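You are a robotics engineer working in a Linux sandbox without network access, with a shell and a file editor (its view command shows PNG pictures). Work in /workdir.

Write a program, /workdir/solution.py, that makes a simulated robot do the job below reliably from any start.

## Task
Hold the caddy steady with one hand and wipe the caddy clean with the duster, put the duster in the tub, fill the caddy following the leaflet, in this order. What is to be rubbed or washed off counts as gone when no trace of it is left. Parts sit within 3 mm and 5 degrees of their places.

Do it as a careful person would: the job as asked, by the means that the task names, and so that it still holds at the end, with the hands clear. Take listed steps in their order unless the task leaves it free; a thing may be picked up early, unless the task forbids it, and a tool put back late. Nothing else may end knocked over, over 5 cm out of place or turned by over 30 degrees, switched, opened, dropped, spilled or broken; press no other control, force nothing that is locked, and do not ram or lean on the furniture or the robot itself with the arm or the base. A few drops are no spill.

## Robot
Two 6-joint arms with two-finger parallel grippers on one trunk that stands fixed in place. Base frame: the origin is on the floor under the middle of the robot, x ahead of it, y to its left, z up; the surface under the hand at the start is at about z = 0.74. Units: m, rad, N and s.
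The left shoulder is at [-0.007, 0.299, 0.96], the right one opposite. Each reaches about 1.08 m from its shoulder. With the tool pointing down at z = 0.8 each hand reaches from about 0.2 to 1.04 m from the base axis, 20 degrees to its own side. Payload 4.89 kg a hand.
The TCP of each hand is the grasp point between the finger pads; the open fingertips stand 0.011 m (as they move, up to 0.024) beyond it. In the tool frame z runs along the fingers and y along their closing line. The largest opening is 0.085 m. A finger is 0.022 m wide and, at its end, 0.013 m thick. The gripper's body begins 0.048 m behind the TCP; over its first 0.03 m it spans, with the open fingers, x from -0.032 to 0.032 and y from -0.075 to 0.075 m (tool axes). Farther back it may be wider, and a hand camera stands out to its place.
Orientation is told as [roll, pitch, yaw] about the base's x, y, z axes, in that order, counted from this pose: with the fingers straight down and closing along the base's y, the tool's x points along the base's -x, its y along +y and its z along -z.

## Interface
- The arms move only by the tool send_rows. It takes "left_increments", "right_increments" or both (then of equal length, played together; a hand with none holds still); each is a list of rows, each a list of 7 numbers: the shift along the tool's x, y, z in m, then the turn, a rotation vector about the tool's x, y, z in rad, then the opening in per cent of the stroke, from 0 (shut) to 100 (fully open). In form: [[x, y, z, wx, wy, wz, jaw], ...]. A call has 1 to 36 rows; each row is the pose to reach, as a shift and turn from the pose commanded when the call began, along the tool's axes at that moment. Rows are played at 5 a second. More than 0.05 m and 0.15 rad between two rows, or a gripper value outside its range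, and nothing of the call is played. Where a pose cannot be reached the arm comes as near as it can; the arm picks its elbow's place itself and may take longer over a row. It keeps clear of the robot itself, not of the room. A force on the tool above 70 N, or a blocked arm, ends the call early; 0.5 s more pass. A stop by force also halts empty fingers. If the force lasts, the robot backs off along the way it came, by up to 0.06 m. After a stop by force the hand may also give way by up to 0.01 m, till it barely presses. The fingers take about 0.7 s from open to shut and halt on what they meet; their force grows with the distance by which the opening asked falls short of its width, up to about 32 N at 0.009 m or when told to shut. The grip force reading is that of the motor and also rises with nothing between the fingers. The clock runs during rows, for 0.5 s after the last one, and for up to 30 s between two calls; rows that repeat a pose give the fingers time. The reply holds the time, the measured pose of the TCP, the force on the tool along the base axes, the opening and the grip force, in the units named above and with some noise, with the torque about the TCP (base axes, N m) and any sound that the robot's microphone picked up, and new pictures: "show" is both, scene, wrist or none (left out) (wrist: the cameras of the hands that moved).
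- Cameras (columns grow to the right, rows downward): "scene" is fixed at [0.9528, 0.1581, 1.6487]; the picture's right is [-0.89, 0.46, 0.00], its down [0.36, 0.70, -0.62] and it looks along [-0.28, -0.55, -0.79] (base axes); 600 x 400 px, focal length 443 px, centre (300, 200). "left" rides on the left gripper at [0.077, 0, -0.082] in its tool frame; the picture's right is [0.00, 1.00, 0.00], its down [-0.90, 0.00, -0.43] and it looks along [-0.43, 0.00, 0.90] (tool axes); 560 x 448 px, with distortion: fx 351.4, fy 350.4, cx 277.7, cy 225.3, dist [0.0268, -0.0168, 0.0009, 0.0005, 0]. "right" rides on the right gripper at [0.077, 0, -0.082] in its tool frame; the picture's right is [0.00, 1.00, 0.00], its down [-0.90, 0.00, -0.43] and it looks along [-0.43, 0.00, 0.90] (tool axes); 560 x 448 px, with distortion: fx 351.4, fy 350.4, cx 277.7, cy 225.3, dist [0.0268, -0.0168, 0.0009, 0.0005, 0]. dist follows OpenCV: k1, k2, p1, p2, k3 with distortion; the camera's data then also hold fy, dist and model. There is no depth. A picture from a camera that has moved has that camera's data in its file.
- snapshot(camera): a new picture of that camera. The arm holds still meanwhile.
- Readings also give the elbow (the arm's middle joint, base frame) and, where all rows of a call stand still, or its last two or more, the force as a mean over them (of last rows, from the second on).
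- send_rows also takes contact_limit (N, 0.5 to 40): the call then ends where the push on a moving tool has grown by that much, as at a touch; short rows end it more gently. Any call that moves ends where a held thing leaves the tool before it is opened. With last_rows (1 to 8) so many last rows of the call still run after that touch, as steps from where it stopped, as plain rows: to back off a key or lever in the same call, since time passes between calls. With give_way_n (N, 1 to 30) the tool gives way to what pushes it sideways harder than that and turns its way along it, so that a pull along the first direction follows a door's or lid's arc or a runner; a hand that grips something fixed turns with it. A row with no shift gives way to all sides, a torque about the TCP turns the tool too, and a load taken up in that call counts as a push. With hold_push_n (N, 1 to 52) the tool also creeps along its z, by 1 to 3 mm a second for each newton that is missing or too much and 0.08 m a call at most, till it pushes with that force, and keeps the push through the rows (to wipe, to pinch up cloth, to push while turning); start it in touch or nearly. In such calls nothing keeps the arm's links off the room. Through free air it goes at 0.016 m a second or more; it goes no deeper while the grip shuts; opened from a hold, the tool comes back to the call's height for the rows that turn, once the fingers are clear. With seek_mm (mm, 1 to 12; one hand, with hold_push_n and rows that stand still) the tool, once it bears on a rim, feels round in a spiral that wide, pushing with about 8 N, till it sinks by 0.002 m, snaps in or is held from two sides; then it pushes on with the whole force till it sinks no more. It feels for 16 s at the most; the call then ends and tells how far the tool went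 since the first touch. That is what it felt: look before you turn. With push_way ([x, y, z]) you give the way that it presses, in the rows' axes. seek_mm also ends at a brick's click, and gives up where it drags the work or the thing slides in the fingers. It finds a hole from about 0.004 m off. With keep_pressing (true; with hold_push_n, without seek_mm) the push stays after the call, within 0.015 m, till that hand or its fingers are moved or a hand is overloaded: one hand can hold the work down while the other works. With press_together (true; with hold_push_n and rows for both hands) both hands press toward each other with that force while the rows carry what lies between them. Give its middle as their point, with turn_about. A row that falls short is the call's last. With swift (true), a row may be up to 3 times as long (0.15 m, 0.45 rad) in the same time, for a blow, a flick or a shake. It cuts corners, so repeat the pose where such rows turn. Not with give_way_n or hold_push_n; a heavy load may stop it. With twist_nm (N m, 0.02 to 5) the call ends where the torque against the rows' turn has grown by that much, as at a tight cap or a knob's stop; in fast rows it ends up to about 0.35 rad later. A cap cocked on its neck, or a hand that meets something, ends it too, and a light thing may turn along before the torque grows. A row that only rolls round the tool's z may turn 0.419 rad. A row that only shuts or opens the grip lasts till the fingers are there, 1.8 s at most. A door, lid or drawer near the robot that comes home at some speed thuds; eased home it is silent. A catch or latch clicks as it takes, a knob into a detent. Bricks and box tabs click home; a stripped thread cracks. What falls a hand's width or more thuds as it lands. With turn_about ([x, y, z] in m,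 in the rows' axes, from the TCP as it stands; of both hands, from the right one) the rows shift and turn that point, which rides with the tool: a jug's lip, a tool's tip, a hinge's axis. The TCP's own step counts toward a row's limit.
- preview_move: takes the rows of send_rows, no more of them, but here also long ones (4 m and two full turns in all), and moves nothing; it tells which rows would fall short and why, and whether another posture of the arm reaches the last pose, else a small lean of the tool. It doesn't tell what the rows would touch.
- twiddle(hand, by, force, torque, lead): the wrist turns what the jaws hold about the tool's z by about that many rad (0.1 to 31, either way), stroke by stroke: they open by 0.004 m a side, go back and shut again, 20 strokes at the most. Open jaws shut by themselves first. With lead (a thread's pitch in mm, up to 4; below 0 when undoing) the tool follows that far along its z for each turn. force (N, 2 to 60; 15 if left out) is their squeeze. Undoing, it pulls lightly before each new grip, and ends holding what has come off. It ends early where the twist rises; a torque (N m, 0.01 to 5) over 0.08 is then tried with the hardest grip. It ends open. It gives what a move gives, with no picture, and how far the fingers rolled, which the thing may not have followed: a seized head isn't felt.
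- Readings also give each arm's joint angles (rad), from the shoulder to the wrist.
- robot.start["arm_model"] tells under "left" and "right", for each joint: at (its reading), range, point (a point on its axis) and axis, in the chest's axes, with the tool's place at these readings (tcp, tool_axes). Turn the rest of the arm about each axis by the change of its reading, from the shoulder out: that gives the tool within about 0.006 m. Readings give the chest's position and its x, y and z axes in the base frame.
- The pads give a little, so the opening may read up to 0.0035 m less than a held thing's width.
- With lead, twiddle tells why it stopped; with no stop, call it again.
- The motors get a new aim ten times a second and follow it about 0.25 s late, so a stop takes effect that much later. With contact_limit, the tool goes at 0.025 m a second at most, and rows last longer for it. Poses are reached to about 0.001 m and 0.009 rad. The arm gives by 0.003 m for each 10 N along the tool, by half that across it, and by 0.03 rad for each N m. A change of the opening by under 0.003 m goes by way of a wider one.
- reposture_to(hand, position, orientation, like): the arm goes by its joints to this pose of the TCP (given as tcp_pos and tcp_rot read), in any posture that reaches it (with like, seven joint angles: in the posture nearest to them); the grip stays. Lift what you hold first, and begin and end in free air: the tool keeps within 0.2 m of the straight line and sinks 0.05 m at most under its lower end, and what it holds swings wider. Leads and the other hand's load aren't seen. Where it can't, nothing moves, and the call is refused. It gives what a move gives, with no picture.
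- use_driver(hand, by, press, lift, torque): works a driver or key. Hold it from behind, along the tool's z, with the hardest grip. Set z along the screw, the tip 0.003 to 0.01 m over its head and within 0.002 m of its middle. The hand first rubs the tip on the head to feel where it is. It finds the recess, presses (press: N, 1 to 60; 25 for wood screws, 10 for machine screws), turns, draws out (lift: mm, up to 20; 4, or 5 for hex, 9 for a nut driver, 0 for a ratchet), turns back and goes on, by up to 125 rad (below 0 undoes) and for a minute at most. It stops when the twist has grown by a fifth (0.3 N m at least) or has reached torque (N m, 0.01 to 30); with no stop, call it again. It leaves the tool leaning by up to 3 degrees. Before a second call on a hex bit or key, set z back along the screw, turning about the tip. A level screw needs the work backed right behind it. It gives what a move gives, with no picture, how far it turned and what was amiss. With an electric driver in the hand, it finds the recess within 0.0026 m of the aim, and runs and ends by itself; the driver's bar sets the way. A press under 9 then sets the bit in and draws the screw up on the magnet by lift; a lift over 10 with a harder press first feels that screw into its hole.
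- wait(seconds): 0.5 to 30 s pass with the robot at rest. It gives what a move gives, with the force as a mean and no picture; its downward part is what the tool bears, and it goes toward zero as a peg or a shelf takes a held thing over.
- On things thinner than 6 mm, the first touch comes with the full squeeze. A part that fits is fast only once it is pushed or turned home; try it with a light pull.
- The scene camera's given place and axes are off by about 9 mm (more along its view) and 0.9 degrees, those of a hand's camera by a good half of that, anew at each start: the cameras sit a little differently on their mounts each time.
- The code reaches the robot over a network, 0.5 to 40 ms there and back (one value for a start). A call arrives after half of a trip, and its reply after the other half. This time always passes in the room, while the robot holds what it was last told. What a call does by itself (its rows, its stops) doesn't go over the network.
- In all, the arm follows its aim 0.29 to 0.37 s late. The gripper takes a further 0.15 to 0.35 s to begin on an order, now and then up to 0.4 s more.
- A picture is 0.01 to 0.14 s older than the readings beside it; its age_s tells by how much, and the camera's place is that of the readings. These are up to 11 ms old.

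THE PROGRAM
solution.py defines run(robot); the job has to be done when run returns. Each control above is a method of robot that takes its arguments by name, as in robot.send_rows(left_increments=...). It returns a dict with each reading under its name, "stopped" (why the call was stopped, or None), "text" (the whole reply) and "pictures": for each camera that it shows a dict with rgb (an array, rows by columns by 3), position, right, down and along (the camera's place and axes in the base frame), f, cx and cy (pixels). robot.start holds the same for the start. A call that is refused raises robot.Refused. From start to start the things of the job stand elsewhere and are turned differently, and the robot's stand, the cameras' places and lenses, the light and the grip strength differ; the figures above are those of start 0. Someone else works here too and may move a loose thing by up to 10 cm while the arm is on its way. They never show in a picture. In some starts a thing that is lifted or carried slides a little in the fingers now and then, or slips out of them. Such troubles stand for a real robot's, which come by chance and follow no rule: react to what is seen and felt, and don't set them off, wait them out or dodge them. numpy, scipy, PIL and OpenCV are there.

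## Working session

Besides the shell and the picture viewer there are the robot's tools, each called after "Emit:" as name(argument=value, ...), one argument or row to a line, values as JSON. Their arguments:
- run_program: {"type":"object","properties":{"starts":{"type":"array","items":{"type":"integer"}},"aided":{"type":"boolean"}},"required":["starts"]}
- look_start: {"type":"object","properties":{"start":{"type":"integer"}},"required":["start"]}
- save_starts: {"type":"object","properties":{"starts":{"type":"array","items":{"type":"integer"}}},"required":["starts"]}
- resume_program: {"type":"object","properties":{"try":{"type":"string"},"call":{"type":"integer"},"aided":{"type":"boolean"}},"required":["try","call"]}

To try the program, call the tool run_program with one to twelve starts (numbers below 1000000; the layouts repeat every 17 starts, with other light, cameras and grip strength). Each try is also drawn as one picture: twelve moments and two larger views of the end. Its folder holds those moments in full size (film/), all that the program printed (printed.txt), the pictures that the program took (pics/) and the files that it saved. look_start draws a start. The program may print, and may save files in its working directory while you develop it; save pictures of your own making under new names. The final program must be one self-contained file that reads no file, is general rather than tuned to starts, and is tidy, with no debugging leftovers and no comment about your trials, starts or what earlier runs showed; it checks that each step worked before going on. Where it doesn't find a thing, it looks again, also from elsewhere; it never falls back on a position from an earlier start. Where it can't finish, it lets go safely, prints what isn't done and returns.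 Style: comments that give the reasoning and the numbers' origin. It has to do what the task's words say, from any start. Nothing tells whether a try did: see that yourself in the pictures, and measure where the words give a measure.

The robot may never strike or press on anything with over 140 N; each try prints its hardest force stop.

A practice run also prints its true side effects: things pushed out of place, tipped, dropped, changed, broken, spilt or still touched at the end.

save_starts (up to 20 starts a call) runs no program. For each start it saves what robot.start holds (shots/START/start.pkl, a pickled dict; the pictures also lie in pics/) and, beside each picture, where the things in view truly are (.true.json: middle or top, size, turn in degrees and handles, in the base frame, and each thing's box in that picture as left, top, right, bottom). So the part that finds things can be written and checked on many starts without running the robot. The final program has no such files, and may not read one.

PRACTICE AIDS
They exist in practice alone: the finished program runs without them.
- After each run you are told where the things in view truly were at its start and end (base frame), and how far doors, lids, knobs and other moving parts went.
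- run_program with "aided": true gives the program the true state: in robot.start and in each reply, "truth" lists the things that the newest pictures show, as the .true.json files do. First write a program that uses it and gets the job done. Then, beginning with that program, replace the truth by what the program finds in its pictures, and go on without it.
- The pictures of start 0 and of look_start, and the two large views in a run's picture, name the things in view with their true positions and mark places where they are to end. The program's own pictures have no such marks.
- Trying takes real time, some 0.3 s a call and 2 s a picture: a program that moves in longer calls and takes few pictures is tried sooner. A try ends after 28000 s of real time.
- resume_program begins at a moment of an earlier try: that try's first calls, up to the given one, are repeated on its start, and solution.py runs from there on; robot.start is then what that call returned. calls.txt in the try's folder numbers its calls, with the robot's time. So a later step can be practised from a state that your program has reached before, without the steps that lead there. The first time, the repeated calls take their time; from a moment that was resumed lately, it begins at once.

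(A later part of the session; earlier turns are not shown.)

```bash
cd /workdir; sed -n 1,440p p3_job.py
```

```text
# ------------------------------------------------------------------- looking

SURE = 0.6      # a fit's worth from which a close view counts as showing the thing
MOVED = 0.14    # a thing may be moved by 10 cm, and a first sighting be 4 cm off


class Part(Thing):
    """A thing that goes into the caddy, gripped `depth` deep across one of its `axes`."""

    def __init__(self, name, shape, x, y, z=CADDY_FLOOR, yaw=0.0, axes=(1,), depth=0.016):
        super().__init__(name, shape)
        self.goal = upright(x, y, z, yaw)       # its place in the caddy's frame
        self.entry = RIM - z                    # so high over it, it is level with the rim
        self.axes, self.depth = axes, depth
        self.twins = [pose(), upright(0, 0, 0, np.pi)]      # turns that leave it the same
        if shape is DIVIDER:
            self.twins += [shape.upturned @ twin for twin in self.twins]
        self.misses = []                        # tool poses at which taking it failed


class Room:
    """What is known of the things, and the ways to look for them."""

    def __init__(self, robot):
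        self.robot, self.readings = robot, dict(robot.start)
        self.arms = [Arm(robot, name, self.readings) for name in ('left', 'right')]
        self.caddy, self.tub = Thing('caddy', CADDY), Thing('tub', TUB)
        self.duster = Thing('duster', DUSTER)
        # A divider is best gripped by its edges: so the hand can lean towards its stand.
        self.dividers = [Part('divider', DIVIDER, POCKET_X, y, yaw=np.pi / 2, axes=(1, 0, 2))
                         for y in (-SLOT_Y, SLOT_Y)]
        self.pack = Part('tissue pack', PACK, REAR_X, 0, axes=(0,))
        # The lid is a 9 mm plate on a 6 mm plug, half of which is in when the fingers meet the rim.
        self.lid = Part('lid', LID, REAR_X, 0, RIM - 0.006, axes=(0,), depth=0.011)
        self.pots = [Part(colour + ' pot', Pot(colour), POCKET_X, y, depth=0.015)
                     for colour, y in (('purple', -POCKET_Y), ('orange', 0), ('green', POCKET_Y))]
        self.parts = [*self.dividers, self.pack, self.lid, *self.pots]
        self.shelf = None       # where the pack stood at first, turned like the trays
        self.lay = None         # where the duster lay at first: a free spot of the table

    def other(self, arm):
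        return self.arms[arm is self.arms[0]]

    def nearest(self, point):
        """The arm nearest to a point, a free one if there is any."""
        return min(self.arms, key=lambda arm: (bool(arm.load), length(point - arm.shoulder)))

    def carrier(self):
        return next((arm for arm in self.arms if arm.load), None)

    def use(self, arm):
        """Clear the way for an arm, and let it pass over a fallen part that sticks up."""
        held = [each.load for each in self.arms]
        arm.ceiling = self.other(arm).ceiling = max([ALOFT] + [
            apply(frame, thing.shape.corners)[:, 2].max() + 0.023
            for thing, frame, _ in self.bodies() if thing not in held])
        if not self.other(arm).load:
            self.other(arm).park()
        return arm

    def bodies(self):
        held = {arm.load: arm.tool @ arm.hold for arm in self.arms if arm.load}
        standing = {thing: thing.pose for thing in (self.caddy, self.tub, *self.parts)
                    if thing.pose is not None}
        return [(thing, frame, thing.shape.boxes) for thing, frame in {**standing, **held}.items()]

    def view(self, arm=None):
        """A new picture from an arm's camera, or else from the scene camera."""
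        name = arm.name if arm else 'scene'
        self.readings.update(self.robot.snapshot(camera=name))
        hands = [(None, each.tool, hand_boxes(each.width)[:6 if each is arm else None])
                 for each in self.arms]
        return View(self.readings['pictures'][name], arm and arm.mount, self.bodies() + hands)

    def note(self, thing, frame, rough=False):
        """Record a thing's pose; what is in the caddy moves with it."""
        if rough:
            frame = upright(*frame[:2, 3], TABLE + thing.shape.foot, yaw_of(frame))
        if thing is self.caddy:
            for part in self.parts:
                if part.inside:
                    part.pose = frame @ inverse(thing.pose) @ part.pose
        thing.pose = frame

    def sightings(self, view, thing, middle, radius, least):
        """Fits of an upright thing in a view."""
        fits = [fit for fit in detect(view, thing, middle, radius, 2 + 2 * (thing in self.dividers))
                if fit.worth >= least and fit.spread < 0.008]
        if thing not in self.parts:
            return fits
        # Where less than half of a part shows, a fallen one can pass for an upright one.
        others = [part for part in self.parts if part is not thing and part.pose is not None]
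        return [fit for fit in fits if fit.share > 0.45 and not any(
            (np.abs(apply(inverse(part.pose), fit.pose[:3, 3])) < part.shape.size / 2 + 0.012)[:2]
            .all() for part in others)]

    def stayed(self, view, thing):
        """Refine a well-known pose from a view that shows some of the thing, in any light."""
        fit = Fit([view], thing, thing.pose, (0.002, 0.002, 0, 0, 0, 0.02), reach=6,
                  any_ground=True)
        stayed = not view.rough and fit.support >= 0.65 and apart(fit.pose, thing.pose) < 0.004
        if stayed:
            self.note(thing, fit.pose)
        return stayed

    def recognise(self, view, thing, middle=None):
        """Update a standing thing from a close view; tells whether the view shows it."""
        if thing.pose is not None and thing.pose[2, 2] < 0.99:
            # Of a fallen part, one view only tells well how far it has rolled or slid.
            fit = Fit([view], thing, thing.pose, (0.003, 0.003, 0.002) + (0.03,) * 3, reach=6,
                      any_ground=True)
            shift = apply(fit.pose - thing.pose, thing.shape.middle) * (1, 1, 0)
            if fit.support >= SURE and length(shift) < 0.007:
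                thing.pose = shifted(thing.pose, shift)
                return True
        elif thing.pose is not None:
            fit = measure(view, thing, thing.pose)
            clear = fit.worth >= SURE and fit.spread < 0.005
            if clear:
                self.note(thing, fit.pose, view.rough)
            # Shadows can reverse the edges of the grey caddy, and dim those of a dark pot.
            if (thing is self.caddy or not clear) and fit.colour > 0.4 and self.stayed(view, thing):
                return True
            if clear:
                return True
        middle, radius = (thing.pose[:3, 3], MOVED) if middle is None else (middle, 0.28)
        for fit in self.sightings(view, thing, middle, radius, SURE)[:1]:
            self.note(thing, fit.pose, view.rough)
            return True
        return False

    def look_from(self, arm, tool):
        try:
            self.use(arm).travel(arm.aloft(tool), STROKE)
        except Setback:
            if self.readings['stopped']:    # falling short only gives another viewpoint
                raise
        return self.view(arm)

    def look_at(self, point, distance=0.27, spin=0.0):
        arm = self.nearest(point)
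        return self.look_from(arm, arm.viewpoint(point, distance, spin))

    def overviews(self, near):
        """Ever wider views, each with the middle and radius of the region to search."""
        if near is not None:
            near = np.append(near[:2], TABLE)
            for spin in (0.0, 1.2, -1.2):
                yield self.look_at(near, 0.40, spin), near, 0.28
        free = [arm for arm in self.arms if not arm.load]
        for arm in free:
            arm.park()
        yield self.view(), np.array([0.7, 0.0, TABLE]), 0.8
        for arm in free:
            for azimuth in (-0.6, 0.0, 0.6):
                point = arm.shoulder * (1, 1, 0) + turn(UP * azimuth) @ (0.75, 0, TABLE)
                yield self.look_from(arm, arm.viewpoint(point, 0.50)), point, 0.45

    def confirm(self, thing, guess):
        """Look from close by where a thing is thought to be, and follow it if it lies aside."""
        before = thing.pose
        self.note(thing, guess, rough=guess is not before)
        for _ in range(3):
            guess, top = thing.pose, apply(thing.pose, UP * thing.shape.height)
            if not self.recognise(self.look_at(top), thing):
                break
            if apart(thing.pose, guess) < 0.04:
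                return True
        thing.pose = before
        return False

    def study(self, part, point):
        """Look from three sides at what may be a fallen part; tells whether it is."""
        views = [self.look_at(point, 0.30, spin) for spin in (0.0, 1.5, -1.5)]
        fit = any_attitude(views, part, point)
        if fit is None or fit.support < 0.7:
            return False
        part.pose = fit.pose
        return True

    def locate(self, thing, near=None):
        """Measure a thing, looking for it as widely as it takes."""
        if thing.pose is not None:
            if self.confirm(thing, thing.pose):
                return
            near = thing.pose[:3, 3]
        studied = []
        for view, middle, radius in self.overviews(near):
            for fit in self.sightings(view, thing, middle, radius, 0.4)[:2]:
                if self.confirm(thing, fit.pose):
                    return
            for point in likely_spots(view, thing, middle, radius) if thing in self.parts else []:
                # A pot may roll for a while, so a spot gets a second chance.
                if sum(length(point - each) < 0.04 for each in studied) < 2:
                    studied.append(point)
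                    if self.study(thing, point):
                        return
        raise Setback(f'the {thing.name} was not found')

    def calibrate(self, arm):
        """Fit the camera's mount, and the caddy with it, to views from four sides."""
        views, seeds = [], []
        # Aiming beside the middle tells a roll of the camera from a turn of the caddy.
        for spin, lean, y in ((0, 0.25, 0.045), (1.5, -0.1, 0),
                              (-1.5, -0.1, 0), (0, -0.35, -0.045)):
            top = apply(self.caddy.pose, (0, y, RIM))
            view = self.look_from(arm, arm.viewpoint(top, 0.25, spin, lean))
            # The mount may be 7 mm off, so each view first gets a pose of its own.
            for fit in self.sightings(view, self.caddy, top, MOVED, 0.5)[:1]:
                views.append(view)
                seeds.append(fit.pose)
        fit = len(views) >= 3 and Fit(
            views, self.caddy, self.caddy.pose, (0.02, 0.02, 0, 0, 0, 0.2), reach=4,
            mount_slack=(0.005,) * 3 + (0.01,) * 3, seeds=seeds)
        if not fit or fit.support < 0.55:
            raise Setback(f'the {arm.name} camera could not be calibrated')
        arm.mount = fit.mount
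        self.note(self.caddy, fit.pose)

    def survey(self):
        """Sight the large things with the scene camera, and calibrate the hands' cameras."""
        view = self.view()
        for thing in (self.caddy, self.tub, self.pack, self.lid):
            if thing.pose is None:
                for fit in self.sightings(view, thing, (0.7, 0.0), 0.8, 0.5)[:1]:
                    self.note(thing, fit.pose, rough=True)
        self.locate(self.caddy)
        first = self.nearest(self.caddy.pose[:3, 3])
        for arm in (first, self.other(first)):
            if arm.mount is None:
                self.calibrate(arm)

    def survey_parts(self):
        """Find the lid and the pots from over the pack, and the dividers from over the pots."""
        self.locate(self.pack)
        middle = self.pack.pose[:3, 3]
        for parts, distance in (([self.lid, *self.pots], 0.36), (self.dividers, 0.27)):
            view = self.look_at(middle, distance)
            for part in [part for part in parts if not self.recognise(view, part, middle)]:
                self.locate(part, middle)
            middle = np.mean([apply(pot.pose, UP * 0.07) for pot in self.pots], axis=0)
        # The right divider goes into the right slot, which the right arm can reach.
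        self.dividers[0].pose, self.dividers[1].pose = sorted(
            (divider.pose for divider in self.dividers), key=lambda frame: bearing(frame[:3, 3]))
        yaws = [yaw_of(part.pose) for part in (*self.dividers, self.pack, self.lid)]
        self.shelf = upright(*self.pack.pose[:3, 3], np.median(yaws))

    def clearance(self, tool, width, gripped=None):
        """The least distance from the hand at a pose to the table and the things."""
        hand = hand_boxes(width)
        points = apply(tool, lattice(hand, 4))
        gaps = [points[:, 2].min() - TABLE]
        for thing, frame, boxes in self.bodies():
            if thing is not gripped and apart(frame, tool) < 0.4:
                gaps += [gap(points, frame, boxes),
                         gap(apply(frame, thing.shape.points), tool, hand)]
        return min(gaps)


# -------------------------------------------------------------------- wiping

def cloth_map(view, middle, radius, z):
    """A level grid of points 3 mm apart, and which of them show the duster.

    The trays are nearly as blue, but have only half the table's brightness.
    """
    grid = level_grid(middle, radius, z, 0.003)
    flat, seen = view.flatten(view.colour('blue') * (view.rgb.mean(2) > 0.55 * view.grey), grid)
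    cloth = ((flat > 0.5) & seen).astype(np.uint8)
    for operation in (cv2.MORPH_CLOSE, cv2.MORPH_OPEN):
        cloth = cv2.morphologyEx(cloth, operation, np.ones((3, 3), np.uint8))
    return grid, cloth


def cloth_points(view, middle, radius):
    """Points of the table well inside the duster's outline, if it shows, from its middle out."""
    grid, cloth = cloth_map(view, middle, radius, TABLE + 0.01)
    depth = 0.003 * cv2.distanceTransform(np.pad(cloth, 1), cv2.DIST_L2, 5)[1:-1, 1:-1]
    if depth.max() < 0.018:
        return []
    _, labels = cv2.connectedComponents((depth > 0.7 * depth.max()).astype(np.uint8))
    middle = grid[labels == labels.flat[depth.argmax()]].mean(0)
    inner = (depth > 0.009) & (np.linalg.norm(grid - middle, axis=2) < 0.08)
    points = sorted(grid[::4, ::4][inner[::4, ::4]], key=lambda point: length(point - middle))
    return [point - UP * 0.01 for point in (middle, *points)]


def specks(view, caddy):
    """Dark spots on the caddy's front wall, a row (y, z) each."""
    step = 0.0005
    y, z = np.meshgrid(np.arange(-0.104, 0.104, step), np.arange(0.003, RIM - 0.003, step))
    grid = apply(caddy.pose, np.dstack([np.full_like(y, FRONT_WALL), y, z]))
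    flat = cv2.GaussianBlur(view.flatten(np.log(view.rgb.mean(2) + 8), grid)[0], (0, 0), 2.5)
    # The lesser curvature of the brightness: high at a spot, zero along a shadow's edge.
    yy, zz, yz = (cv2.Sobel(flat, cv2.CV_32F, *order) / 4 for order in ((2, 0), (0, 2), (1, 1)))
    depth = 25 * ((yy + zz) / 2 - np.hypot((yy - zz) / 2, yz))
    logo = cv2.dilate(view.flatten(view.colour('green'), grid)[0], np.ones((17, 17))) > 0.5
    found = (depth > 0.04) & (depth == cv2.dilate(depth, np.ones((9, 9))))
    found &= ~logo & (z > 0.008) & (z < RIM - 0.007)
    return np.c_[y[found], z[found]]


class Wiping:
    """Wipes the caddy with one hand while the other holds it, and stows the duster."""
    OPENING = 0.06      # gathers a fold about 10 mm thick

    def __init__(self, room):
        self.room, self.caddy, self.duster = room, room.caddy, room.duster

    def find(self):
        """Points at which to pinch the duster, as measured from straight above."""
        room, duster = self.room, self.duster
        if duster.pose is None:
            views = chain([(room.view(), (0.7, 0.0), 0.8)], room.overviews(self.caddy.pose[:3, 3]))
        else:
            views = room.overviews(duster.pose[:3, 3])
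        for view, middle, radius in views:
            for point in cloth_points(view, middle, radius)[:1]:
                points = cloth_points(room.look_at(point, 0.33), point, 0.2)
                if points:
                    duster.pose = pose(points[0])
                    return points
        raise Setback('the duster was not found')

    def pinch_pose(self, arm, points):
        """The first pose at one of the points that keeps the open hand off the things around."""
        ways = sorted(product(np.arange(0, 0.8, 0.08), (0, 0.5, -0.5, 1, -1, 1.5, -1.5)),
                      key=lambda way: way[0] + abs(way[1]))
        for point, (lean, swerve) in product(points, ways):
            axes = attitude(bearing(point - arm.shoulder) + swerve, lean)
            tool = tips_at(point, axes, self.OPENING)
            if arm.reaches(shifted(tool, UP * 0.08), 0.005) and all(
                    self.room.clearance(shifted(tool, UP * rise), self.OPENING) > 0.003
                    for rise in (0.012, 0.05)):
                return tool
        raise Setback(f'the {arm.name} hand cannot get at the duster')

    def pinch(self, arm, points):
        """Press the open fingers onto the duster, gather a fold and lift it."""
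        for _ in range(3):      # follow it if it was moved while the hand was on its way
            tool, aimed = self.pinch_pose(arm, points), points[0]
            self.room.use(arm).travel(arm.aloft(tool @ pose((0, 0, -0.15))), self.OPENING)
            points = cloth_points(self.room.view(arm), aimed, 0.2)
            if not points:
                raise Setback('the duster is not where it was')
            if length(points[0] - aimed) < 0.035:
                break
        arm.travel(shifted(tool, UP * 0.07))
        if not arm.feel(shifted(tool, -UP * 0.004), 3, 0.004):
            raise Setback('the duster does not lie on the table')
        arm.press([arm.aim] * 4, 5, -UP)
        arm.press([arm.aim] * 8, 5, -UP, opening=0)
        arm.load, arm.hold, arm.span = self.duster, pose(UP * fingertip(0)), 0.0
        arm.move(arm.aloft(arm.aim), step=0.02)

    def put_down(self, arm, tool):
        """Lower the duster till the tool is at a pose, slowly, so that it piles up there."""
        arm.travel(arm.aloft(tool))
        arm.move(arm.within_reach(shifted(tool, UP * 0.08)), step=0.02)
        arm.feel(tool, 5, 0.005)
        self.duster.pose = pose((*apply(arm.tool, arm.hold[:3, 3])[:2], TABLE))
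        arm.release(0.05, 0.07)

    def put_back(self, arm):
        self.put_down(arm, arm.leaning(self.room.lay + UP * 0.035, 0))

    def inspect(self, arm):
        """The specks on the front wall, seen from 0.2 m and 40 degrees above."""
        for _ in range(3):
            middle = apply(self.caddy.pose, (FRONT_WALL, 0, RIM / 2))
            axes = attitude(yaw_of(self.caddy.pose) - 0.2 * arm.side, 0.42)
            view, before = self.room.look_from(arm, camera_on(middle, 0.21, axes)), self.caddy.pose
            if not self.room.recognise(view, self.caddy):
                self.room.locate(self.caddy)
            elif apart(self.caddy.pose, before) < 0.015:
                return specks(view, self.caddy)
        raise Setback("the caddy's wall could not be seen")

    @contextmanager
    def holding(self, arm):
        """Grip the middle wall between two slots, leaning away from the wiping hand."""
        def grip():
            for y, lean in product((0, POCKET_Y * arm.side), (0.45, 0.55, 0.65, 0.75)):
                point = (MIDDLE_WALL, y - arm.side * 0.012 * np.tan(lean), RIM - 0.027)
                tool = self.caddy.pose @ tips_at(point, attitude(-arm.side * np.pi / 2, lean), 0)
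                if arm.reaches(tool) and arm.reaches(tool @ pose((0, 0, -0.085))):
                    return tool
            raise Setback(f'the {arm.name} hand cannot reach the caddy')

        planned = grip()
        arm.travel(planned @ pose((0, 0, -0.085)), 0.03)
        seen = self.room.recognise(self.room.view(arm), self.caddy)
        if not seen or apart(grip(), planned) > 0.015:
            raise Setback('the caddy is not where it was')
        arm.move(grip() @ pose((0, 0, -0.045)))
        try:
            if not arm.feel(grip(), 5, 0.005):
                arm.grip(0)
            if not 0.0015 < arm.width < 0.008:      # the wall is 5 mm thick
                raise Setback("the fingers missed the caddy's wall")
            yield
        finally:
            arm.grip(0.03)
            arm.move(arm.aim @ pose((0, 0, -0.06)), step=0.015)

    def rub(self, arm, spots):
        """Wipe to and fro over the spots with 4 N, in lanes from the top down and up again."""
        spots = np.vstack([spots, (-0.05, 0.03), (0.05, 0.06)])
        ends = np.clip((spots[:, 0].min() - 0.02, spots[:, 0].max() + 0.02), -0.1, 0.1)
        # The cloth is squeezed down the wall, so it also wipes 3 cm under the fingertips.
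        lanes = np.linspace(spots[:, 1].max(), max(0.028, spots[:, 1].min()), 3)
        frame, axes = self.caddy.pose, attitude(0.0, 0.8)

        def tool(x, y, z):
            return frame @ tips_at(np.array([x, y, z]), axes, 0)

        y, far = ends[::-arm.side]
        arm.travel(tool(FRONT_WALL - 0.07, y, lanes[0] + 0.03))
        # The gathered cloth flattens to about 2 cm.
        arm.move(tool(FRONT_WALL - 0.028, y, lanes[0]), step=0.01)
        arm.press([arm.aim] * 6, 4, frame[:3, 0])
        for z in (*lanes, *lanes[::-1]):
            x = apply(inverse(frame) @ arm.aim, UP * fingertip(0))[0]
            arm.press([tool(x, y, z), tool(x, far, z)], 4, frame[:3, 0], step=0.015)
            y, far = far, y
        arm.move(tool(FRONT_WALL - 0.07, y, lanes[0] + 0.03), step=0.02)

    def wipe(self):
        room, wiper = self.room, self.room.carrier()
        if not wiper:
            room.locate(room.tub)
            points = self.find()
            room.lay = points[0] if room.lay is None else room.lay
            # The hand on the duster's side of the caddy wipes, so that the arms do not cross.
            wiper = room.arms[int(apply(inverse(self.caddy.pose), room.lay)[1] < 0)]
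            self.pinch(wiper, points)
        holder = room.other(wiper)
        wiper.travel(wiper.aloft(wiper.leaning(room.lay, 0)))
```

```bash
cd /workdir; sed -n 440,870p p3_job.py
```

```text
        wiper.travel(wiper.aloft(wiper.leaning(room.lay, 0)))
        spots = self.inspect(holder)
        for _ in range(4):
            with self.holding(holder):
                try:
                    self.rub(wiper, spots)
                finally:
                    wiper.travel(wiper.aloft(wiper.leaning(room.lay, 0)))
            spots = self.inspect(holder)
            if not len(spots):
                return
        raise Setback(f'{len(spots)} specks are left on the caddy')

    def over_tub(self, arm):
        """The fingertips 1 cm under the tub's rim, with the duster's fold along the tub."""
        tub = self.room.tub.pose
        return arm.leaning(apply(tub, UP * (TUB.height - 0.01)), 0, yaw_of(tub))

    def stowed(self):
        """Whether the duster lies in the tub with no more than 3 square cm over the rim."""
        room, tub = self.room, self.room.tub
        room.locate(tub)
        top = apply(tub.pose, UP * TUB.height)
        grid, cloth = cloth_map(room.look_at(top), top, 0.2, top[2])
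        points = np.abs(apply(inverse(tub.pose), grid[cloth > 0]))
        inside = (points[:, :2] < TUB.size[:2] / 2 + 0.002).all(1)
        return inside.sum() * 0.003 ** 2 > 0.004 and (~inside).sum() * 0.003 ** 2 < 0.0003

    def stow(self):
        room, arm = self.room, self.room.carrier()
        try:
            if arm:
                self.over_tub(arm)
        except Setback:     # out of this hand's reach, so it is left for the other
            self.put_back(arm)
        if not room.carrier():
            if self.stowed():
                return
            arm = room.nearest(room.tub.pose[:3, 3])
            self.pinch(arm, self.find())
        tool, before = self.over_tub(arm), room.tub.pose
        room.use(arm).travel(arm.aloft(shifted(tool, UP * 0.18)))
        room.recognise(room.view(arm), room.tub)
        if apart(room.tub.pose, before) > 0.01:
            raise Setback('the tub is not where it was')
        self.put_down(arm, tool)
        if not self.stowed():
            raise Setback('the duster is not wholly in the tub')


# ------------------------------------------------------------------- filling

Grip = namedtuple('Grip', 'cost frame tool width')  # the part's pose, and the tool's in its frame
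Plan = namedtuple('Plan', 'part arm grip place')


def lean_of(tool):
    return np.arccos(np.clip(-tool[2, 2], -1, 1))


def lowest_tip(tool, width):
    return apply(tool, lattice(hand_boxes(width)[:2], 2))[:, 2].min()


class Filling:
    """Takes the parts and puts them into the caddy."""
    SPARE = 0.014       # the fingers come down this much wider than the part
    MOST_LEAN = 0.86    # 49 degrees each way are enough to stand up a part that lies

    def __init__(self, room):
        self.room, self.caddy = room, room.caddy
        self.current = None

    def grips(self, part, start):
        """The ways to grip a part at a pose, leaning about the fingers' closing line.

        The pads are aimed at a point near a face or in the middle, with the tips 8 mm beyond it.
        """
        shape, frames = part.shape, [start]
        spreads = np.maximum(shape.size / 2 + 0.008 - part.depth, 0)
        if shape.is_round:      # a standing pot is best gripped along its row, a lying one level
            top = start[:3, 2]
            across = unit(np.cross(top, self.room.shelf[:3, 0] if top[2] > 0.9 else UP))
            yaws = (0, 30, -30, 60, -60, 90) if top[2] > 0.7 else (0, 15, -15, 30, -30)
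            frames = [pose(start[:3, 3], np.c_[np.cross(across, top), across, top])
                      @ upright(0, 0, 0, yaw) for yaw in np.radians(yaws)]
            spreads *= UP
        ground = apply(start, shape.corners)[:, 2].min()
        for frame, axis in product(frames, part.axes):
            up, closing, width = frame[2, :3], np.eye(3)[axis], shape.size[axis]
            if abs(up[axis]) > 0.6:
                continue
            points = product(*[np.unique(spread * np.linspace(-1, 1, 5 if spread > 0.05 else 3))
                               for spread in spreads * (1 - closing)])
            for point, lean, sense, beyond in product(
                    points, np.radians(range(-48, 49, 3)), (1, -1), (0.008, 0.004)):
                z = turn(closing * lean) @ unit(closing * up[axis] - up)
                tool = tips_at(shape.middle + point + beyond * z,
                               np.c_[np.cross(sense * closing, z), sense * closing, z], width)
                if lean_of(frame @ tool) > self.MOST_LEAN or z @ point > 0.002:
                    continue
                rise = max(0, ground + 0.0005 - lowest_tip(frame @ tool, width))
                lever = length(point[:2]) + length(np.cross(point, up))
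                cost = (lean_of(frame @ tool) / 2 + 4 * lever + 0.3 * (beyond < 0.008)
                        + 0.5 * (frame is not frames[0]) + part.axes.index(axis)
                        + 2 * sum(np.abs(frame @ tool - miss).max() < 0.2
                                  and apart(frame @ tool, miss) < 0.02 for miss in part.misses))
                yield Grip(cost, frame, shifted(tool, up * rise), width)

    def rests(self, part):
        """Poses, each with a cost, in which to lay a part aside for a better grip.

        The pack's place is free, or else the pack's top is, and both hands reach it. A pot
        or divider is laid with its top towards the robot, so that a leaning hand can take it.
        """
        room, pack = self.room, self.room.pack
        taken = part is not pack and not pack.inside
        ground = pack.pose @ pose(UP * PACK.height) if taken else room.shelf
        if part not in room.dividers:
            yield 0, ground
        if part not in (pack, room.lid):
            for yaw, side in product(np.radians(range(-120, 121, 30)),
                                     [0] if part.shape.is_round else [0, 1]):
                axes = Rotation.from_euler('zyz', (side * np.pi / 2, -np.pi / 2, yaw)).as_matrix()
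                lying = pose((0 if taken else -0.03, 0, part.shape.size[side] / 2), axes)
                yield 0.5 + abs(yaw) + side, ground @ lying @ pose(-part.shape.middle)

    def plan(self, part, frame, places=None):
        """The best way, if there is one, to carry a part from a pose to its place in the caddy.

        With `places`, pairs of a cost and a pose, it is carried to one of those instead.
        The hand leans as little as the arm's reach and the things around allow.
        """
        room, options, clearances, final = self.room, [], {}, places is None
        places = [(0, self.caddy.pose @ part.goal)] if final else places
        grips = [(arm, grip) for grip in self.grips(part, frame) for arm in room.arms
                 if arm.reaches(shifted(grip.frame @ grip.tool, UP * 0.02), 0.002)]
        for (arm, grip), (cost, place), twin in product(grips, places, part.twins):
            start, end = grip.frame @ grip.tool, place @ twin @ grip.tool
            if lean_of(end) > self.MOST_LEAN:
                continue
            # The fingers stay over the rim, so a part falls the last of the way.
            floor = TABLE + RIM if final else place[2, 3] - 0.03
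            fall = max(0, floor - lowest_tip(end, grip.width))
            above = shifted(end, UP * (part.entry + 0.015 if final else 0.03))
            # On its way up the part may be drawn in by 2 cm without meeting its neighbours.
            lifted = shifted(start, UP * (ALOFT - frame[2, 3]))
            if (fall < 0.035 and arm.reaches(above, 0.005)
                    and arm.posture(lifted)[0] < arm.STRETCH + 0.015):
                spins = arm.posture(start)[1], arm.posture(above)[1]
                cost += (grip.cost + lean_of(end) / 2 + 15 * fall
                         + 0.05 * (abs(spins[1] - spins[0]) + abs(spins[0]))
                         + 0.5 * (length(turn_of(inverse(start) @ end)) > 2.2))
                options.append((cost, Plan(part, arm, grip, place @ twin)))

        def clearance(grip):
            if id(grip) not in clearances:
                opening = min(STROKE, grip.width + self.SPARE)
                own = gap(part.shape.points, grip.tool, hand_boxes(grip.width)[6:])
                clearances[id(grip)] = min([own] + [
                    room.clearance(grip.frame @ grip.tool @ pose((0, 0, -back)), opening, part)
                    for back in (0, 0.025, 0.055) if own > 0])
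            return clearances[id(grip)]

        options.sort(key=lambda option: option[0])
        return next((plan for least, (_, plan) in product((0.003, 0.0008), options)
                     if clearance(plan.grip) >= least), None)

    def detours(self, part):
        """Plans to lay a part aside, or else to move a pot in its way to where the duster lay."""
        room = self.room
        # A rest from which the part cannot go straight on into the caddy is the last choice.
        yield self.plan(part, part.pose, [(cost + 5 * (not self.plan(part, rest)), rest)
                                          for cost, rest in self.rests(part)])
        for pot in sorted(room.pots, key=lambda pot: apart(pot.pose, part.pose)):
            if pot is not part and not pot.inside and apart(pot.pose, part.pose) < 0.12:
                place = upright(*room.lay, yaw_of(room.shelf)) @ pose((0, pot.goal[1, 3], 0))
                yield self.plan(pot, pot.pose, [(0, place)])

    def way_out(self, part):
        """The nearest pose to which a part can be dragged to get the fingers round it.

        A pot is drawn along its axis, or it would roll from under the fingertips. Nothing
        is drawn towards the table's front edge, or any closer to a thing that it is near.
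        """
        room, start = self.room, part.pose
        others = [(frame, boxes) for thing, frame, boxes in room.bodies() if thing is not part]

        def gaps(shift):
            points = apply(start, part.shape.points) + shift
            return np.array([gap(points, frame, boxes) for frame, boxes in others])

        count = 2 if part.shape.is_round else 8
        for distance, k in product((0.03, 0.06, 0.09), range(count)):
            angle = bearing(start[:3, 2]) + 2 * np.pi * k / count
            shift = turn(UP * angle) @ (distance, 0, 0)
            if shift @ room.shelf[:3, 0] > -0.3 * distance and all(
                    (gaps(shift * share) > np.minimum(gaps(0) - 0.004, 0.005)).all()
                    for share in (0.25, 0.5, 0.75, 1)):
                if self.plan(part, shifted(start, shift), list(self.rests(part))):
                    return shifted(start, shift)
        raise Setback(f'no hand can take the {part.name} where it is')

    def take(self, part, arm, grip):
        """Grip a part and lift it."""
        room, opening = self.room, min(STROKE, grip.width + self.SPARE)
        part.pose = grip.frame
        part.misses.append(grip.frame @ grip.tool)      # till the part is in the hand
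        room.use(arm).travel(grip.frame @ grip.tool @ pose((0, 0, -0.055)), opening)
        if not room.recognise(room.view(arm), part) or apart(part.pose, grip.frame) > 0.015:
            raise Setback(f'the {part.name} is not where it was')
        if part.shape.is_round and part.pose[2, 2] > 0.9:
            part.pose = pose(part.pose[:3, 3], grip.frame[:3, :3])
        tool = part.pose @ grip.tool
        arm.move(tool @ pose((0, 0, -0.035)))
        touched = arm.feel(tool, 5, 0.004)
        if not touched:
            arm.grip(0)
        if touched or not -0.005 < arm.width - grip.width < 0.002:     # the pads give 3.5 mm
            arm.release(opening, 0.04)
            raise Setback(f'the fingers missed the {part.name}')
        part.misses.pop()
        # The fingers have centred the part between them and turned it square to their pads.
        offset = (inverse(arm.tool) @ part.pose - inverse(grip.tool))[:3, 3]
        arm.load, arm.hold = part, shifted(inverse(grip.tool), offset * (1, 0, 1))
        arm.span, part.inside = grip.width, False
        arm.move(shifted(arm.aim, UP * 0.02), step=0.007)

    def sight(self, arm):
        """Measure the part in the hand; tells whether the caddy shows under it as expected."""
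        part, view, pads = arm.load, self.room.view(arm), pose(UP * 0.012)

        def fit(x, z, swing):
            # Between the pads the part can slide and swing, but hardly turn any other way.
            slide = pads @ pose((x, 0, z), turn((0, swing, 0))) @ inverse(pads)
            return Fit([view], part, arm.tool @ slide @ arm.hold,
                       (0.005, 0.001, 0.005, 0, 0.08, 0.01), arm.tool @ pads, any_ground=True)

        best = fit(0, 0, 0)
        if best.support < 0.75:
            slides = product((-0.007, 0, 0.007), (0, 0.006, 0.012), np.arange(-3, 4) * 0.12)
            best = max([best, *starmap(fit, slides)], key=lambda each: each.support)
        if best.support < SURE:
            raise Setback(f'the {part.name} does not show in the hand')
        arm.hold = inverse(arm.tool) @ best.pose
        view.bodies = self.room.bodies() + view.bodies[-2:]
        return self.room.stayed(view, self.caddy)

    def seek_caddy(self, arm):
        """Look past the load, from either side, for a caddy that does not show under it."""
        start = arm.aloft(arm.aim)
        for side in (0.11, -0.11):
            arm.travel(arm.within_reach(shifted(start @ pose((0, side, 0)), UP * 0.07)))
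            if self.room.recognise(self.room.view(arm), self.caddy):
                return
        raise Setback('the caddy is not where it was')

    def insert(self, arm, goal):
        """Put the held part at its goal, a pose in the caddy's frame."""
        part, entry = arm.load, arm.load.entry

        def tool(height, offset=(0, 0)):
            return self.caddy.pose @ shifted(goal, (*offset, height)) @ inverse(arm.hold)

        def height():
            return (inverse(self.caddy.pose) @ arm.tool @ arm.hold - goal)[2, 3]

        self.room.use(arm).travel(arm.aloft(tool(entry)))
        if not self.sight(arm):
            self.seek_caddy(arm)
        if not arm.reaches(tool(entry + 0.012), -0.003):
            raise Setback(f'the {arm.name} hand cannot reach the caddy')
        arm.travel(arm.aloft(tool(entry)))
        if arm.feel(tool(entry + 0.012), 4, 0.005):
            raise Setback(f'something is in the way of the {part.name}')
        arm.move(arm.aim, arm.aim)
        self.sight(arm)
        # The fingers are outside the walls, so they must stay over the rim.
        lowest = max(0.0, TABLE + RIM + 0.001 - lowest_tip(tool(0), arm.width))
        first = max(entry - 0.009, lowest)
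        # A divider has 1 mm of play to either side; if a part lands on the rim, try beside it.
        for offset in 0.001 * np.array([(0, 0), (1, 0), (-1, 0), (0, 1), (0, -1), (2, 0), (-2, 0),
                                        (3.5, 0), (-3.5, 0), (5, 0), (-5, 0)]):
            arm.move(*[tool(entry + 0.003, offset)] * 2, step=0.005)
            arm.true_up(tool(entry + 0.003, offset))
            if not arm.feel(tool(first, offset), 3, 0.002) or height() < entry - 0.0045:
                break
        else:
            raise Setback(f'the {part.name} does not go in')
        if first > lowest:
            arm.feel(tool(lowest + 0.001), 8, 0.004)
        if part is self.room.pack or part.shape.is_round:   # nothing guides these
            arm.true_up(tool(lowest))
        part.inside, part.pose = True, self.caddy.pose @ part.goal
        arm.release(arm.span + 0.007, 0.03)

    def set_down(self, arm, place):
        """Lower the held part till it rests at a pose, and let go."""
        part, tool = arm.load, place @ inverse(arm.hold)
        self.room.use(arm).travel(arm.aloft(tool))
        arm.feel(shifted(tool, -UP * 0.001), 4, 0.005)
        part.pose = place
        arm.release(min(STROKE, arm.span + self.SPARE), 0.03)

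    def put_back(self, arm):
        self.set_down(arm, arm.load.pose)

    def drag(self, part, goal):
        """Press the shut fingertips on a part's top and draw it to a pose."""
        room, shift = self.room, (goal - part.pose)[:3, 3] * (1, 1, 0)
        points = apply(part.pose, part.shape.points)
        top = points[points[:, 2] > points[:, 2].max() - 0.012]
        top = np.append(top[:, :2].mean(0), top[:, 2].max())
        arm = room.use(room.nearest(top))
        tool = max((arm.leaning(top, 0, yaw_of(self.caddy.pose) + yaw) for yaw in (0, np.pi / 2)),
                   key=lambda tool: min(room.clearance(tool, 0, part), 0.004))
        arm.travel(shifted(tool, UP * 0.02), 0)
        if arm.feel(shifted(tool, -UP * 0.015), 3):
            arm.press([arm.aim] * 4, 4, -UP)
            arm.press([shifted(arm.aim, shift)] * 4, 4, -UP, step=0.001 + length(shift) / 25)
            part.pose = goal
        arm.move(shifted(arm.aim, UP * 0.03), step=0.01)

    def carry(self, part):
        """Take a part to its place, or else see to it that it can be taken better."""
        if plan := self.plan(part, part.pose):
            self.take(part, plan.arm, plan.grip)
            self.insert(plan.arm, inverse(self.caddy.pose) @ plan.place)
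        elif plan := next(filter(None, self.detours(part)), None):
            self.take(plan.part, plan.arm, plan.grip)
            self.set_down(plan.arm, plan.place)
        else:
            self.drag(part, self.way_out(part))

    def examine(self, part):
        """Measure a part in the caddy; tells whether it sits within 2 mm and 3 degrees."""
        room, top = self.room, apply(part.pose, UP * part.shape.height)
        if part in room.dividers:
            # It can only stick too high in its slots, which shows from 40 degrees to its side.
            arm = room.nearest(top)
            axes = attitude(yaw_of(self.caddy.pose) - arm.side * np.pi / 2, 0.25)
            view = room.look_from(arm, camera_on(top, 0.22, axes))
            slack, shifts = (0, 0, 0.005, 0, 0, 0), np.outer((0, 6, 12, 18), UP)
        else:
            view, slack = room.look_at(top, 0.2), (0.004, 0.004, 0, 0, 0, 0.03)
            shifts = np.array([(0, 0, 0), (3, 0, 0), (-3, 0, 0), (0, 4, 0), (0, -4, 0)])
        if not room.recognise(view, self.caddy):
            room.locate(self.caddy)
            raise Setback('the caddy was moved')
        goal = self.caddy.pose @ part.goal
        fit = max((Fit([view], part, shifted(goal, 0.001 * shift), slack, any_ground=True)
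                   for shift in shifts), key=lambda each: each.worth)
        error = inverse(goal) @ fit.pose
        if fit.worth < SURE:
            part.inside = False
            raise Setback(f'the {part.name} does not show in its place')
        part.pose = fit.pose
        return length(error[:2, 3]) < 0.002 and error[2, 3] < 0.003 and abs(yaw_of(error)) < 0.05

    def fill(self, part):
        room, arm = self.room, self.room.carrier()
        if arm:
            self.put_back(arm)
        if self.current is part:    # after a setback nothing is taken for granted
            room.locate(self.caddy)
        self.current = part
        for _ in range(6):
            if not part.inside:
                room.locate(part)
                # It may have fallen into its place.
                errors = inverse(self.caddy.pose @ part.goal) @ part.pose @ part.twins
                part.inside = any(error[2, 2] > 0.998 and length(error[:3, 3] * (1, 1, 3)) < 0.013
                                  for error in errors)
            if part.inside and self.examine(part):
                return
            if part.inside and not part.shape.is_round:
                self.drag(part, self.caddy.pose @ part.goal)
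            else:
                self.carry(part)
        raise Setback(f'the {part.name} does not sit in its place')


# ------------------------------------------------------------------- the job

def attempt(step):
    for _ in range(6):
        try:
            step()
            return True
        except Setback as setback:
            print('Setback:', setback)
    return False


def job(room, wiping, filling):
    """The steps in their order, each with its name."""
    steps = [('find the caddy', room.survey), ('wipe the caddy', wiping.wipe),
             ('put the duster in the tub', wiping.stow), ('find the parts', room.survey_parts)]
    steps += [(f'put in the {part.name}', partial(filling.fill, part)) for part in room.parts]
    # A step that finds its work done only checks it; this goes for all that still shows.
    steps += [(f'check the {part.name}', partial(filling.fill, part))
              for part in (room.lid, *room.pots)]
    return steps + [('check the duster', wiping.stow)]


def run(robot):
    room = Room(robot)
    wiping, filling = Wiping(room), Filling(room)

    def leave():
        """Put back what a hand still holds, and draw both hands clear."""
        arm = room.carrier()
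        if arm:
            (wiping if arm.load is room.duster else filling).put_back(arm)
        for arm in room.arms:
            arm.park()

    steps = job(room, wiping, filling)
    while steps and attempt(steps[0][1]):
        del steps[0]
    undone = [name for name, _ in steps] + ([] if attempt(leave) else ['draw the hands clear'])
    print('Not done: ' + ', '.join(undone) if undone else 'Done.')
```

```bash
cd /workdir; cat dev.py skip.py drop.py cfg.py ed.py
```

```text
# ---- development wrapper (not in the final program)
import time, pickle, traceback, sys, warnings; warnings.simplefilter("ignore")
_T0 = time.time(); _N = [0]; _ROOM = []; _LOG = []
_F = open('log.txt', 'w'); _print = print
def print(*a, **k):
    _print(*a, file=_F, flush=True)
    if str(a[0]).startswith(('Setback', 'Not done', 'Done')): _print(*a)
def _p(*a):
    t = _ROOM[0].readings['t'] if _ROOM else 0
    print(f'[{t:6.1f} {time.time()-_T0:4.0f}s c{_C[0]}]', *a, flush=True)
_C = [0]
def _fmt(P):
    r = np.degrees(Rotation.from_matrix(P[:3, :3]).as_euler('xyz'))
    return '(%.1f %.1f %.1f | %.1f %.1f %.1f)' % (*(1000 * P[:3, 3]), *r)
_ri = Room.__init__
def _init(self, robot):
    _ri(self, robot); _ROOM[:] = [self]
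Room.__init__ = _init
_vi = View.__init__
def _vinit(self, picture, mount=None, bodies=()):
    _vi(self, picture, mount, bodies); _N[0] += 1; self.n = _N[0]
    _LOG.append(dict(n=self.n, pic={**picture, 'rgb': cv2.imencode('.png', np.asarray(picture['rgb']))[1]}, mount=mount,
                     bodies=[(o.name if o else None, f, b) for o, f, b in bodies], fits=[],
                     read={k: v for k, v in _ROOM[0].readings.items() if k not in ('pictures', 'arm_model', 'text')}))
    self.log = _LOG[-1]
    held = [a for a in _ROOM[0].arms if a.load]
    if held and 'truth' in _ROOM[0].readings:
        a = held[0]; c = apply(a.tool @ a.hold, UP * a.load.shape.height / 2)
        near = [t for t in _ROOM[0].readings['truth'] if 'centre' in t and t['name'] != 'caddy' and length(np.array(t['centre']) - c) < 0.035]
        for t in near: _p('  truth', t['name'], 'off', (1000 * (np.array(t['centre']) - c)).round(), 'yaw', t.get('yaw'), 'tilt', t.get('tilt'))
View.__init__ = _vinit
_fi = Fit.__init__
def _finit(self, views, thing, guess, slack, *a, **k):
    _fi(self, views, thing, guess, slack, *a, **k)
    who = sys._getframe(1).f_code.co_name
    if who == 'measure': who = sys._getframe(2).f_code.co_name
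    views[-1].log['fits'].append((thing.name, who, guess, self.pose, self.worth))
    first = who == 'fit' and sum(f[1] == 'fit' for f in views[-1].log['fits']) == 1
    if who not in ('detect', 'fit', 'refine') or first:
        _p(f'  fit v{views[-1].n} {who} {thing.name}', _fmt(self.pose), 'd', _fmt(inverse(guess) @ self.pose),
           'sup %.2f sh %.2f col %.2f w %.2f sp %.2f' % (self.support, self.share, self.colour, self.worth, 1000 * self.spread),
           *([_fmt(self.mount)] if len(views) > 1 else []))
Fit.__init__ = _finit
class _Robot:
    def __init__(self, robot): self._r = robot; self.start = robot.start; self.Refused = robot.Refused
    def __getattr__(self, name):
        f = getattr(self._r, name)
        def call(**k):
            r = f(**k); _C[0] += 1
            odd = [a[:40] for a in r if a not in self.start and 'mean' not in a and 'allow' not in a and a not in ('truth', 'taken') and 'stopped' not in a]
            if r.get('stopped') or odd: _p('  reply', name, str(r.get('stopped'))[:110], odd)
            return r
        return call
def _trace(cls, name, after=None):
    f = getattr(cls, name)
    def g(self, *a, **k):
        if not after: _p(name, *[getattr(x, 'name', '') for x in a])
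        r = f(self, *a, **k)
        if after: after(self, r, *a, **k)
        return r
    setattr(cls, name, g)
for _c, _ns in ((Room, 'locate calibrate confirm survey survey_parts'), (Filling, 'take insert seek_caddy drag way_out set_down'), (Wiping, 'find pinch put_down inspect rub stow wipe')):
    for _n in _ns.split():
        if hasattr(_c, _n): _trace(_c, _n)
_trace(Room, 'sightings', lambda s, r, v, th, *a: _p(f'  sight v{v.n}', th.name, *['%s %.2f' % (_fmt(f.pose), f.worth) for f in r]))
_trace(Filling, 'plan', lambda s, r, part, frame, places=None: None if frame is not part.pose else _p('  plan', part.name, None) if not r else _p('  plan', part.name, r.arm.name, 'w%.0f lean %.0f>%.0f' % (1000 * r.grip.width, np.degrees(lean_of(r.grip.frame @ r.grip.tool)), np.degrees(lean_of(r.place @ r.grip.tool))), 'tip', (1000 * apply(r.grip.tool, UP * fingertip(r.grip.width))).round(), 'to', _fmt(r.place), places is None))
_aa = any_attitude
def any_attitude(views, thing, middle):
    f = _aa(views, thing, middle)
    _p('STUDY', views[0].n, thing.name, middle.round(3), f and (apply(f.pose, thing.shape.middle).round(3), f.pose[:3, 2].round(2), round(f.support, 2)), _truth(thing))
    return f
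def _truth(part):
    key = {'divider': 'divider', 'tissue pack': 'pack', 'lid': 'lid', 'purple pot': 'tooth', 'orange pot': 'stirrer', 'green pot': 'sugar'}[part.name]
    return [(t['centre'], t['tilt']) for t in _ROOM[0].readings.get('truth', []) if key in t['name'] and 'tray' not in t['name'] and 'centre' in t]
_trace(Filling, 'sight', lambda s, r, arm: _p('  hold', _fmt(arm.hold), r))
def _err(arm, target, point): return (1000 * (apply(arm.tool, point) - apply(target, point))).round(1)
_trace(Arm, 'feel', lambda s, r, target, *a, **k: _p('  feel', r, 'err', _err(s, target, s.hold[:3, 3] if s.load else np.zeros(3)), 'F', s.readings[s.name + '_wrist_force']))
_trace(Arm, 'grip', lambda s, r, o: _p('  grip', o, s.width, s.readings[s.name + '_gripper_force']))
_trace(Arm, 'press', lambda s, r, *a, **k: _p('  press', _fmt(inverse(_ROOM[0].caddy.pose) @ s.tool @ pose(UP * 0.024, DOWN)), 'w', s.width, 'F', s.readings['left_wrist_force'], s.readings['right_wrist_force']))
_sp = specks
def specks(view, caddy):
    r = _sp(view, caddy); _p('  specks v%d' % view.n, len(r), (1000 * r[:12]).round().astype(int).tolist()); return r
_trace(Wiping, 'stowed', lambda s, r: _p('  stowed', r))
_trace(Filling, 'examine', lambda s, r, part: _p('  check', part.name, r, (1000 * (inverse(s.caddy.pose) @ part.pose - part.goal)[:3, 3]).round(1)))
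_run = run
def run(robot):
    try: _run(_Robot(robot))
    except Exception: traceback.print_exc(file=_F); _print(traceback.format_exc()[-400:])
    _p('end')
    r = robot.snapshot(camera='scene')
    if 'truth' in r:
        tr = r['truth'] + robot.snapshot(camera='left')['truth']; room = _ROOM[0]
        c = [t for t in tr if t['name'] == 'caddy']
        if c:
            C = upright(*c[0]['centre'][:2], TABLE, np.radians(c[0]['yaw'] + 90)); out = []
            for part in room.parts:
                g = apply(part.goal, UP * part.shape.height / 2)
                key = {'divider': 'divider', 'tissue pack': 'pack', 'lid': 'lid', 'purple pot': 'tooth', 'orange pot': 'stirrer', 'green pot': 'sugar'}[part.name]
                e = [apply(inverse(C), t['centre']) - g for t in tr if key in t['name'] and 'centre' in t]
                if e: out.append('%s %.1f %.1f %.0f' % (key, *(1000 * min(e, key=length))))
            print('truth errors', '; '.join(out))
    pickle.dump(_LOG, open('log.pkl', 'wb'))
_job = job
def job(room, wiping, filling):
    s = _job(room, wiping, filling)
    def lay(): room.locate(room.tub); room.lay = wiping.find()[0]
    return s[:1] + [('lay', lay)] + s[2:-5]
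_att = attempt
def attempt(step):
    if not _att(step): print('Not done: step', getattr(step, 'args', [None])[0] and step.args[0].name)
    if _ROOM[0].carrier() is None: return True
    return _att(lambda: Filling(_ROOM[0]).put_back(_ROOM[0].carrier()))

# ---- development only: let go of parts on purpose, to practise on fallen ones
import zlib
_RNG = []
DROPS = {}
_ar = Arm.run
def _droprun(self, poses, opening=None, step=0.04, twist=0.135, **options):
    if not _RNG: _RNG.append(np.random.default_rng(zlib.crc32(np.asarray(self.robot.start['pictures']['scene']['rgb']).tobytes()) + SEED))
    rng, part = _RNG[0], self.load
    if part and sys._getframe(2).f_code.co_name == 'travel' and len(poses) > 9 and id(part) not in DROPS:
        DROPS[id(part)] = rng.random() < CHANCE.get(part.name.split()[-1], 0)
        if DROPS[id(part)]:
            rows = subdivide([self.aim, *poses], step, twist)
            k = int(rng.integers(3, min(19, len(rows) - 1))); _print('DROP', part.name); _p('DROP', part.name, k, len(rows))
            head = rows[:max(1, k - 2)]; _ar(self, head[:-3] or head[:1], step=0.045) if len(head) > 4 else None
            rest = rows[max(0, len(head) - 3) if len(head) > 4 else 0:k + 3]
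            moves = [inverse(self.aim) @ r for r in rest]
            jaws = [0] * (len(rest) - 4) + [min(100, 100 * (self.width + 0.014) / STROKE)] * 4
            self.robot.send_rows(**{self.name + '_increments': [[*m[:3, 3].tolist(), *turn_of(m).tolist(), j] for m, j in zip(moves, jaws[-len(rest):])]})
            self.aim = rest[-1]
            return _ar(self, [self.aim], opening=0)
    return _ar(self, poses, opening, step, twist, **options)
Arm.run = _droprun
SEED = 6; CHANCE = dict(divider=0.8, pack=0.3, lid=0.3, pot=0.7)
def sub(f, a, b):
    s = open(f).read(); assert s.count(a) == 1, (f, a, s.count(a)); open(f, 'w').write(s.replace(a, b))
```

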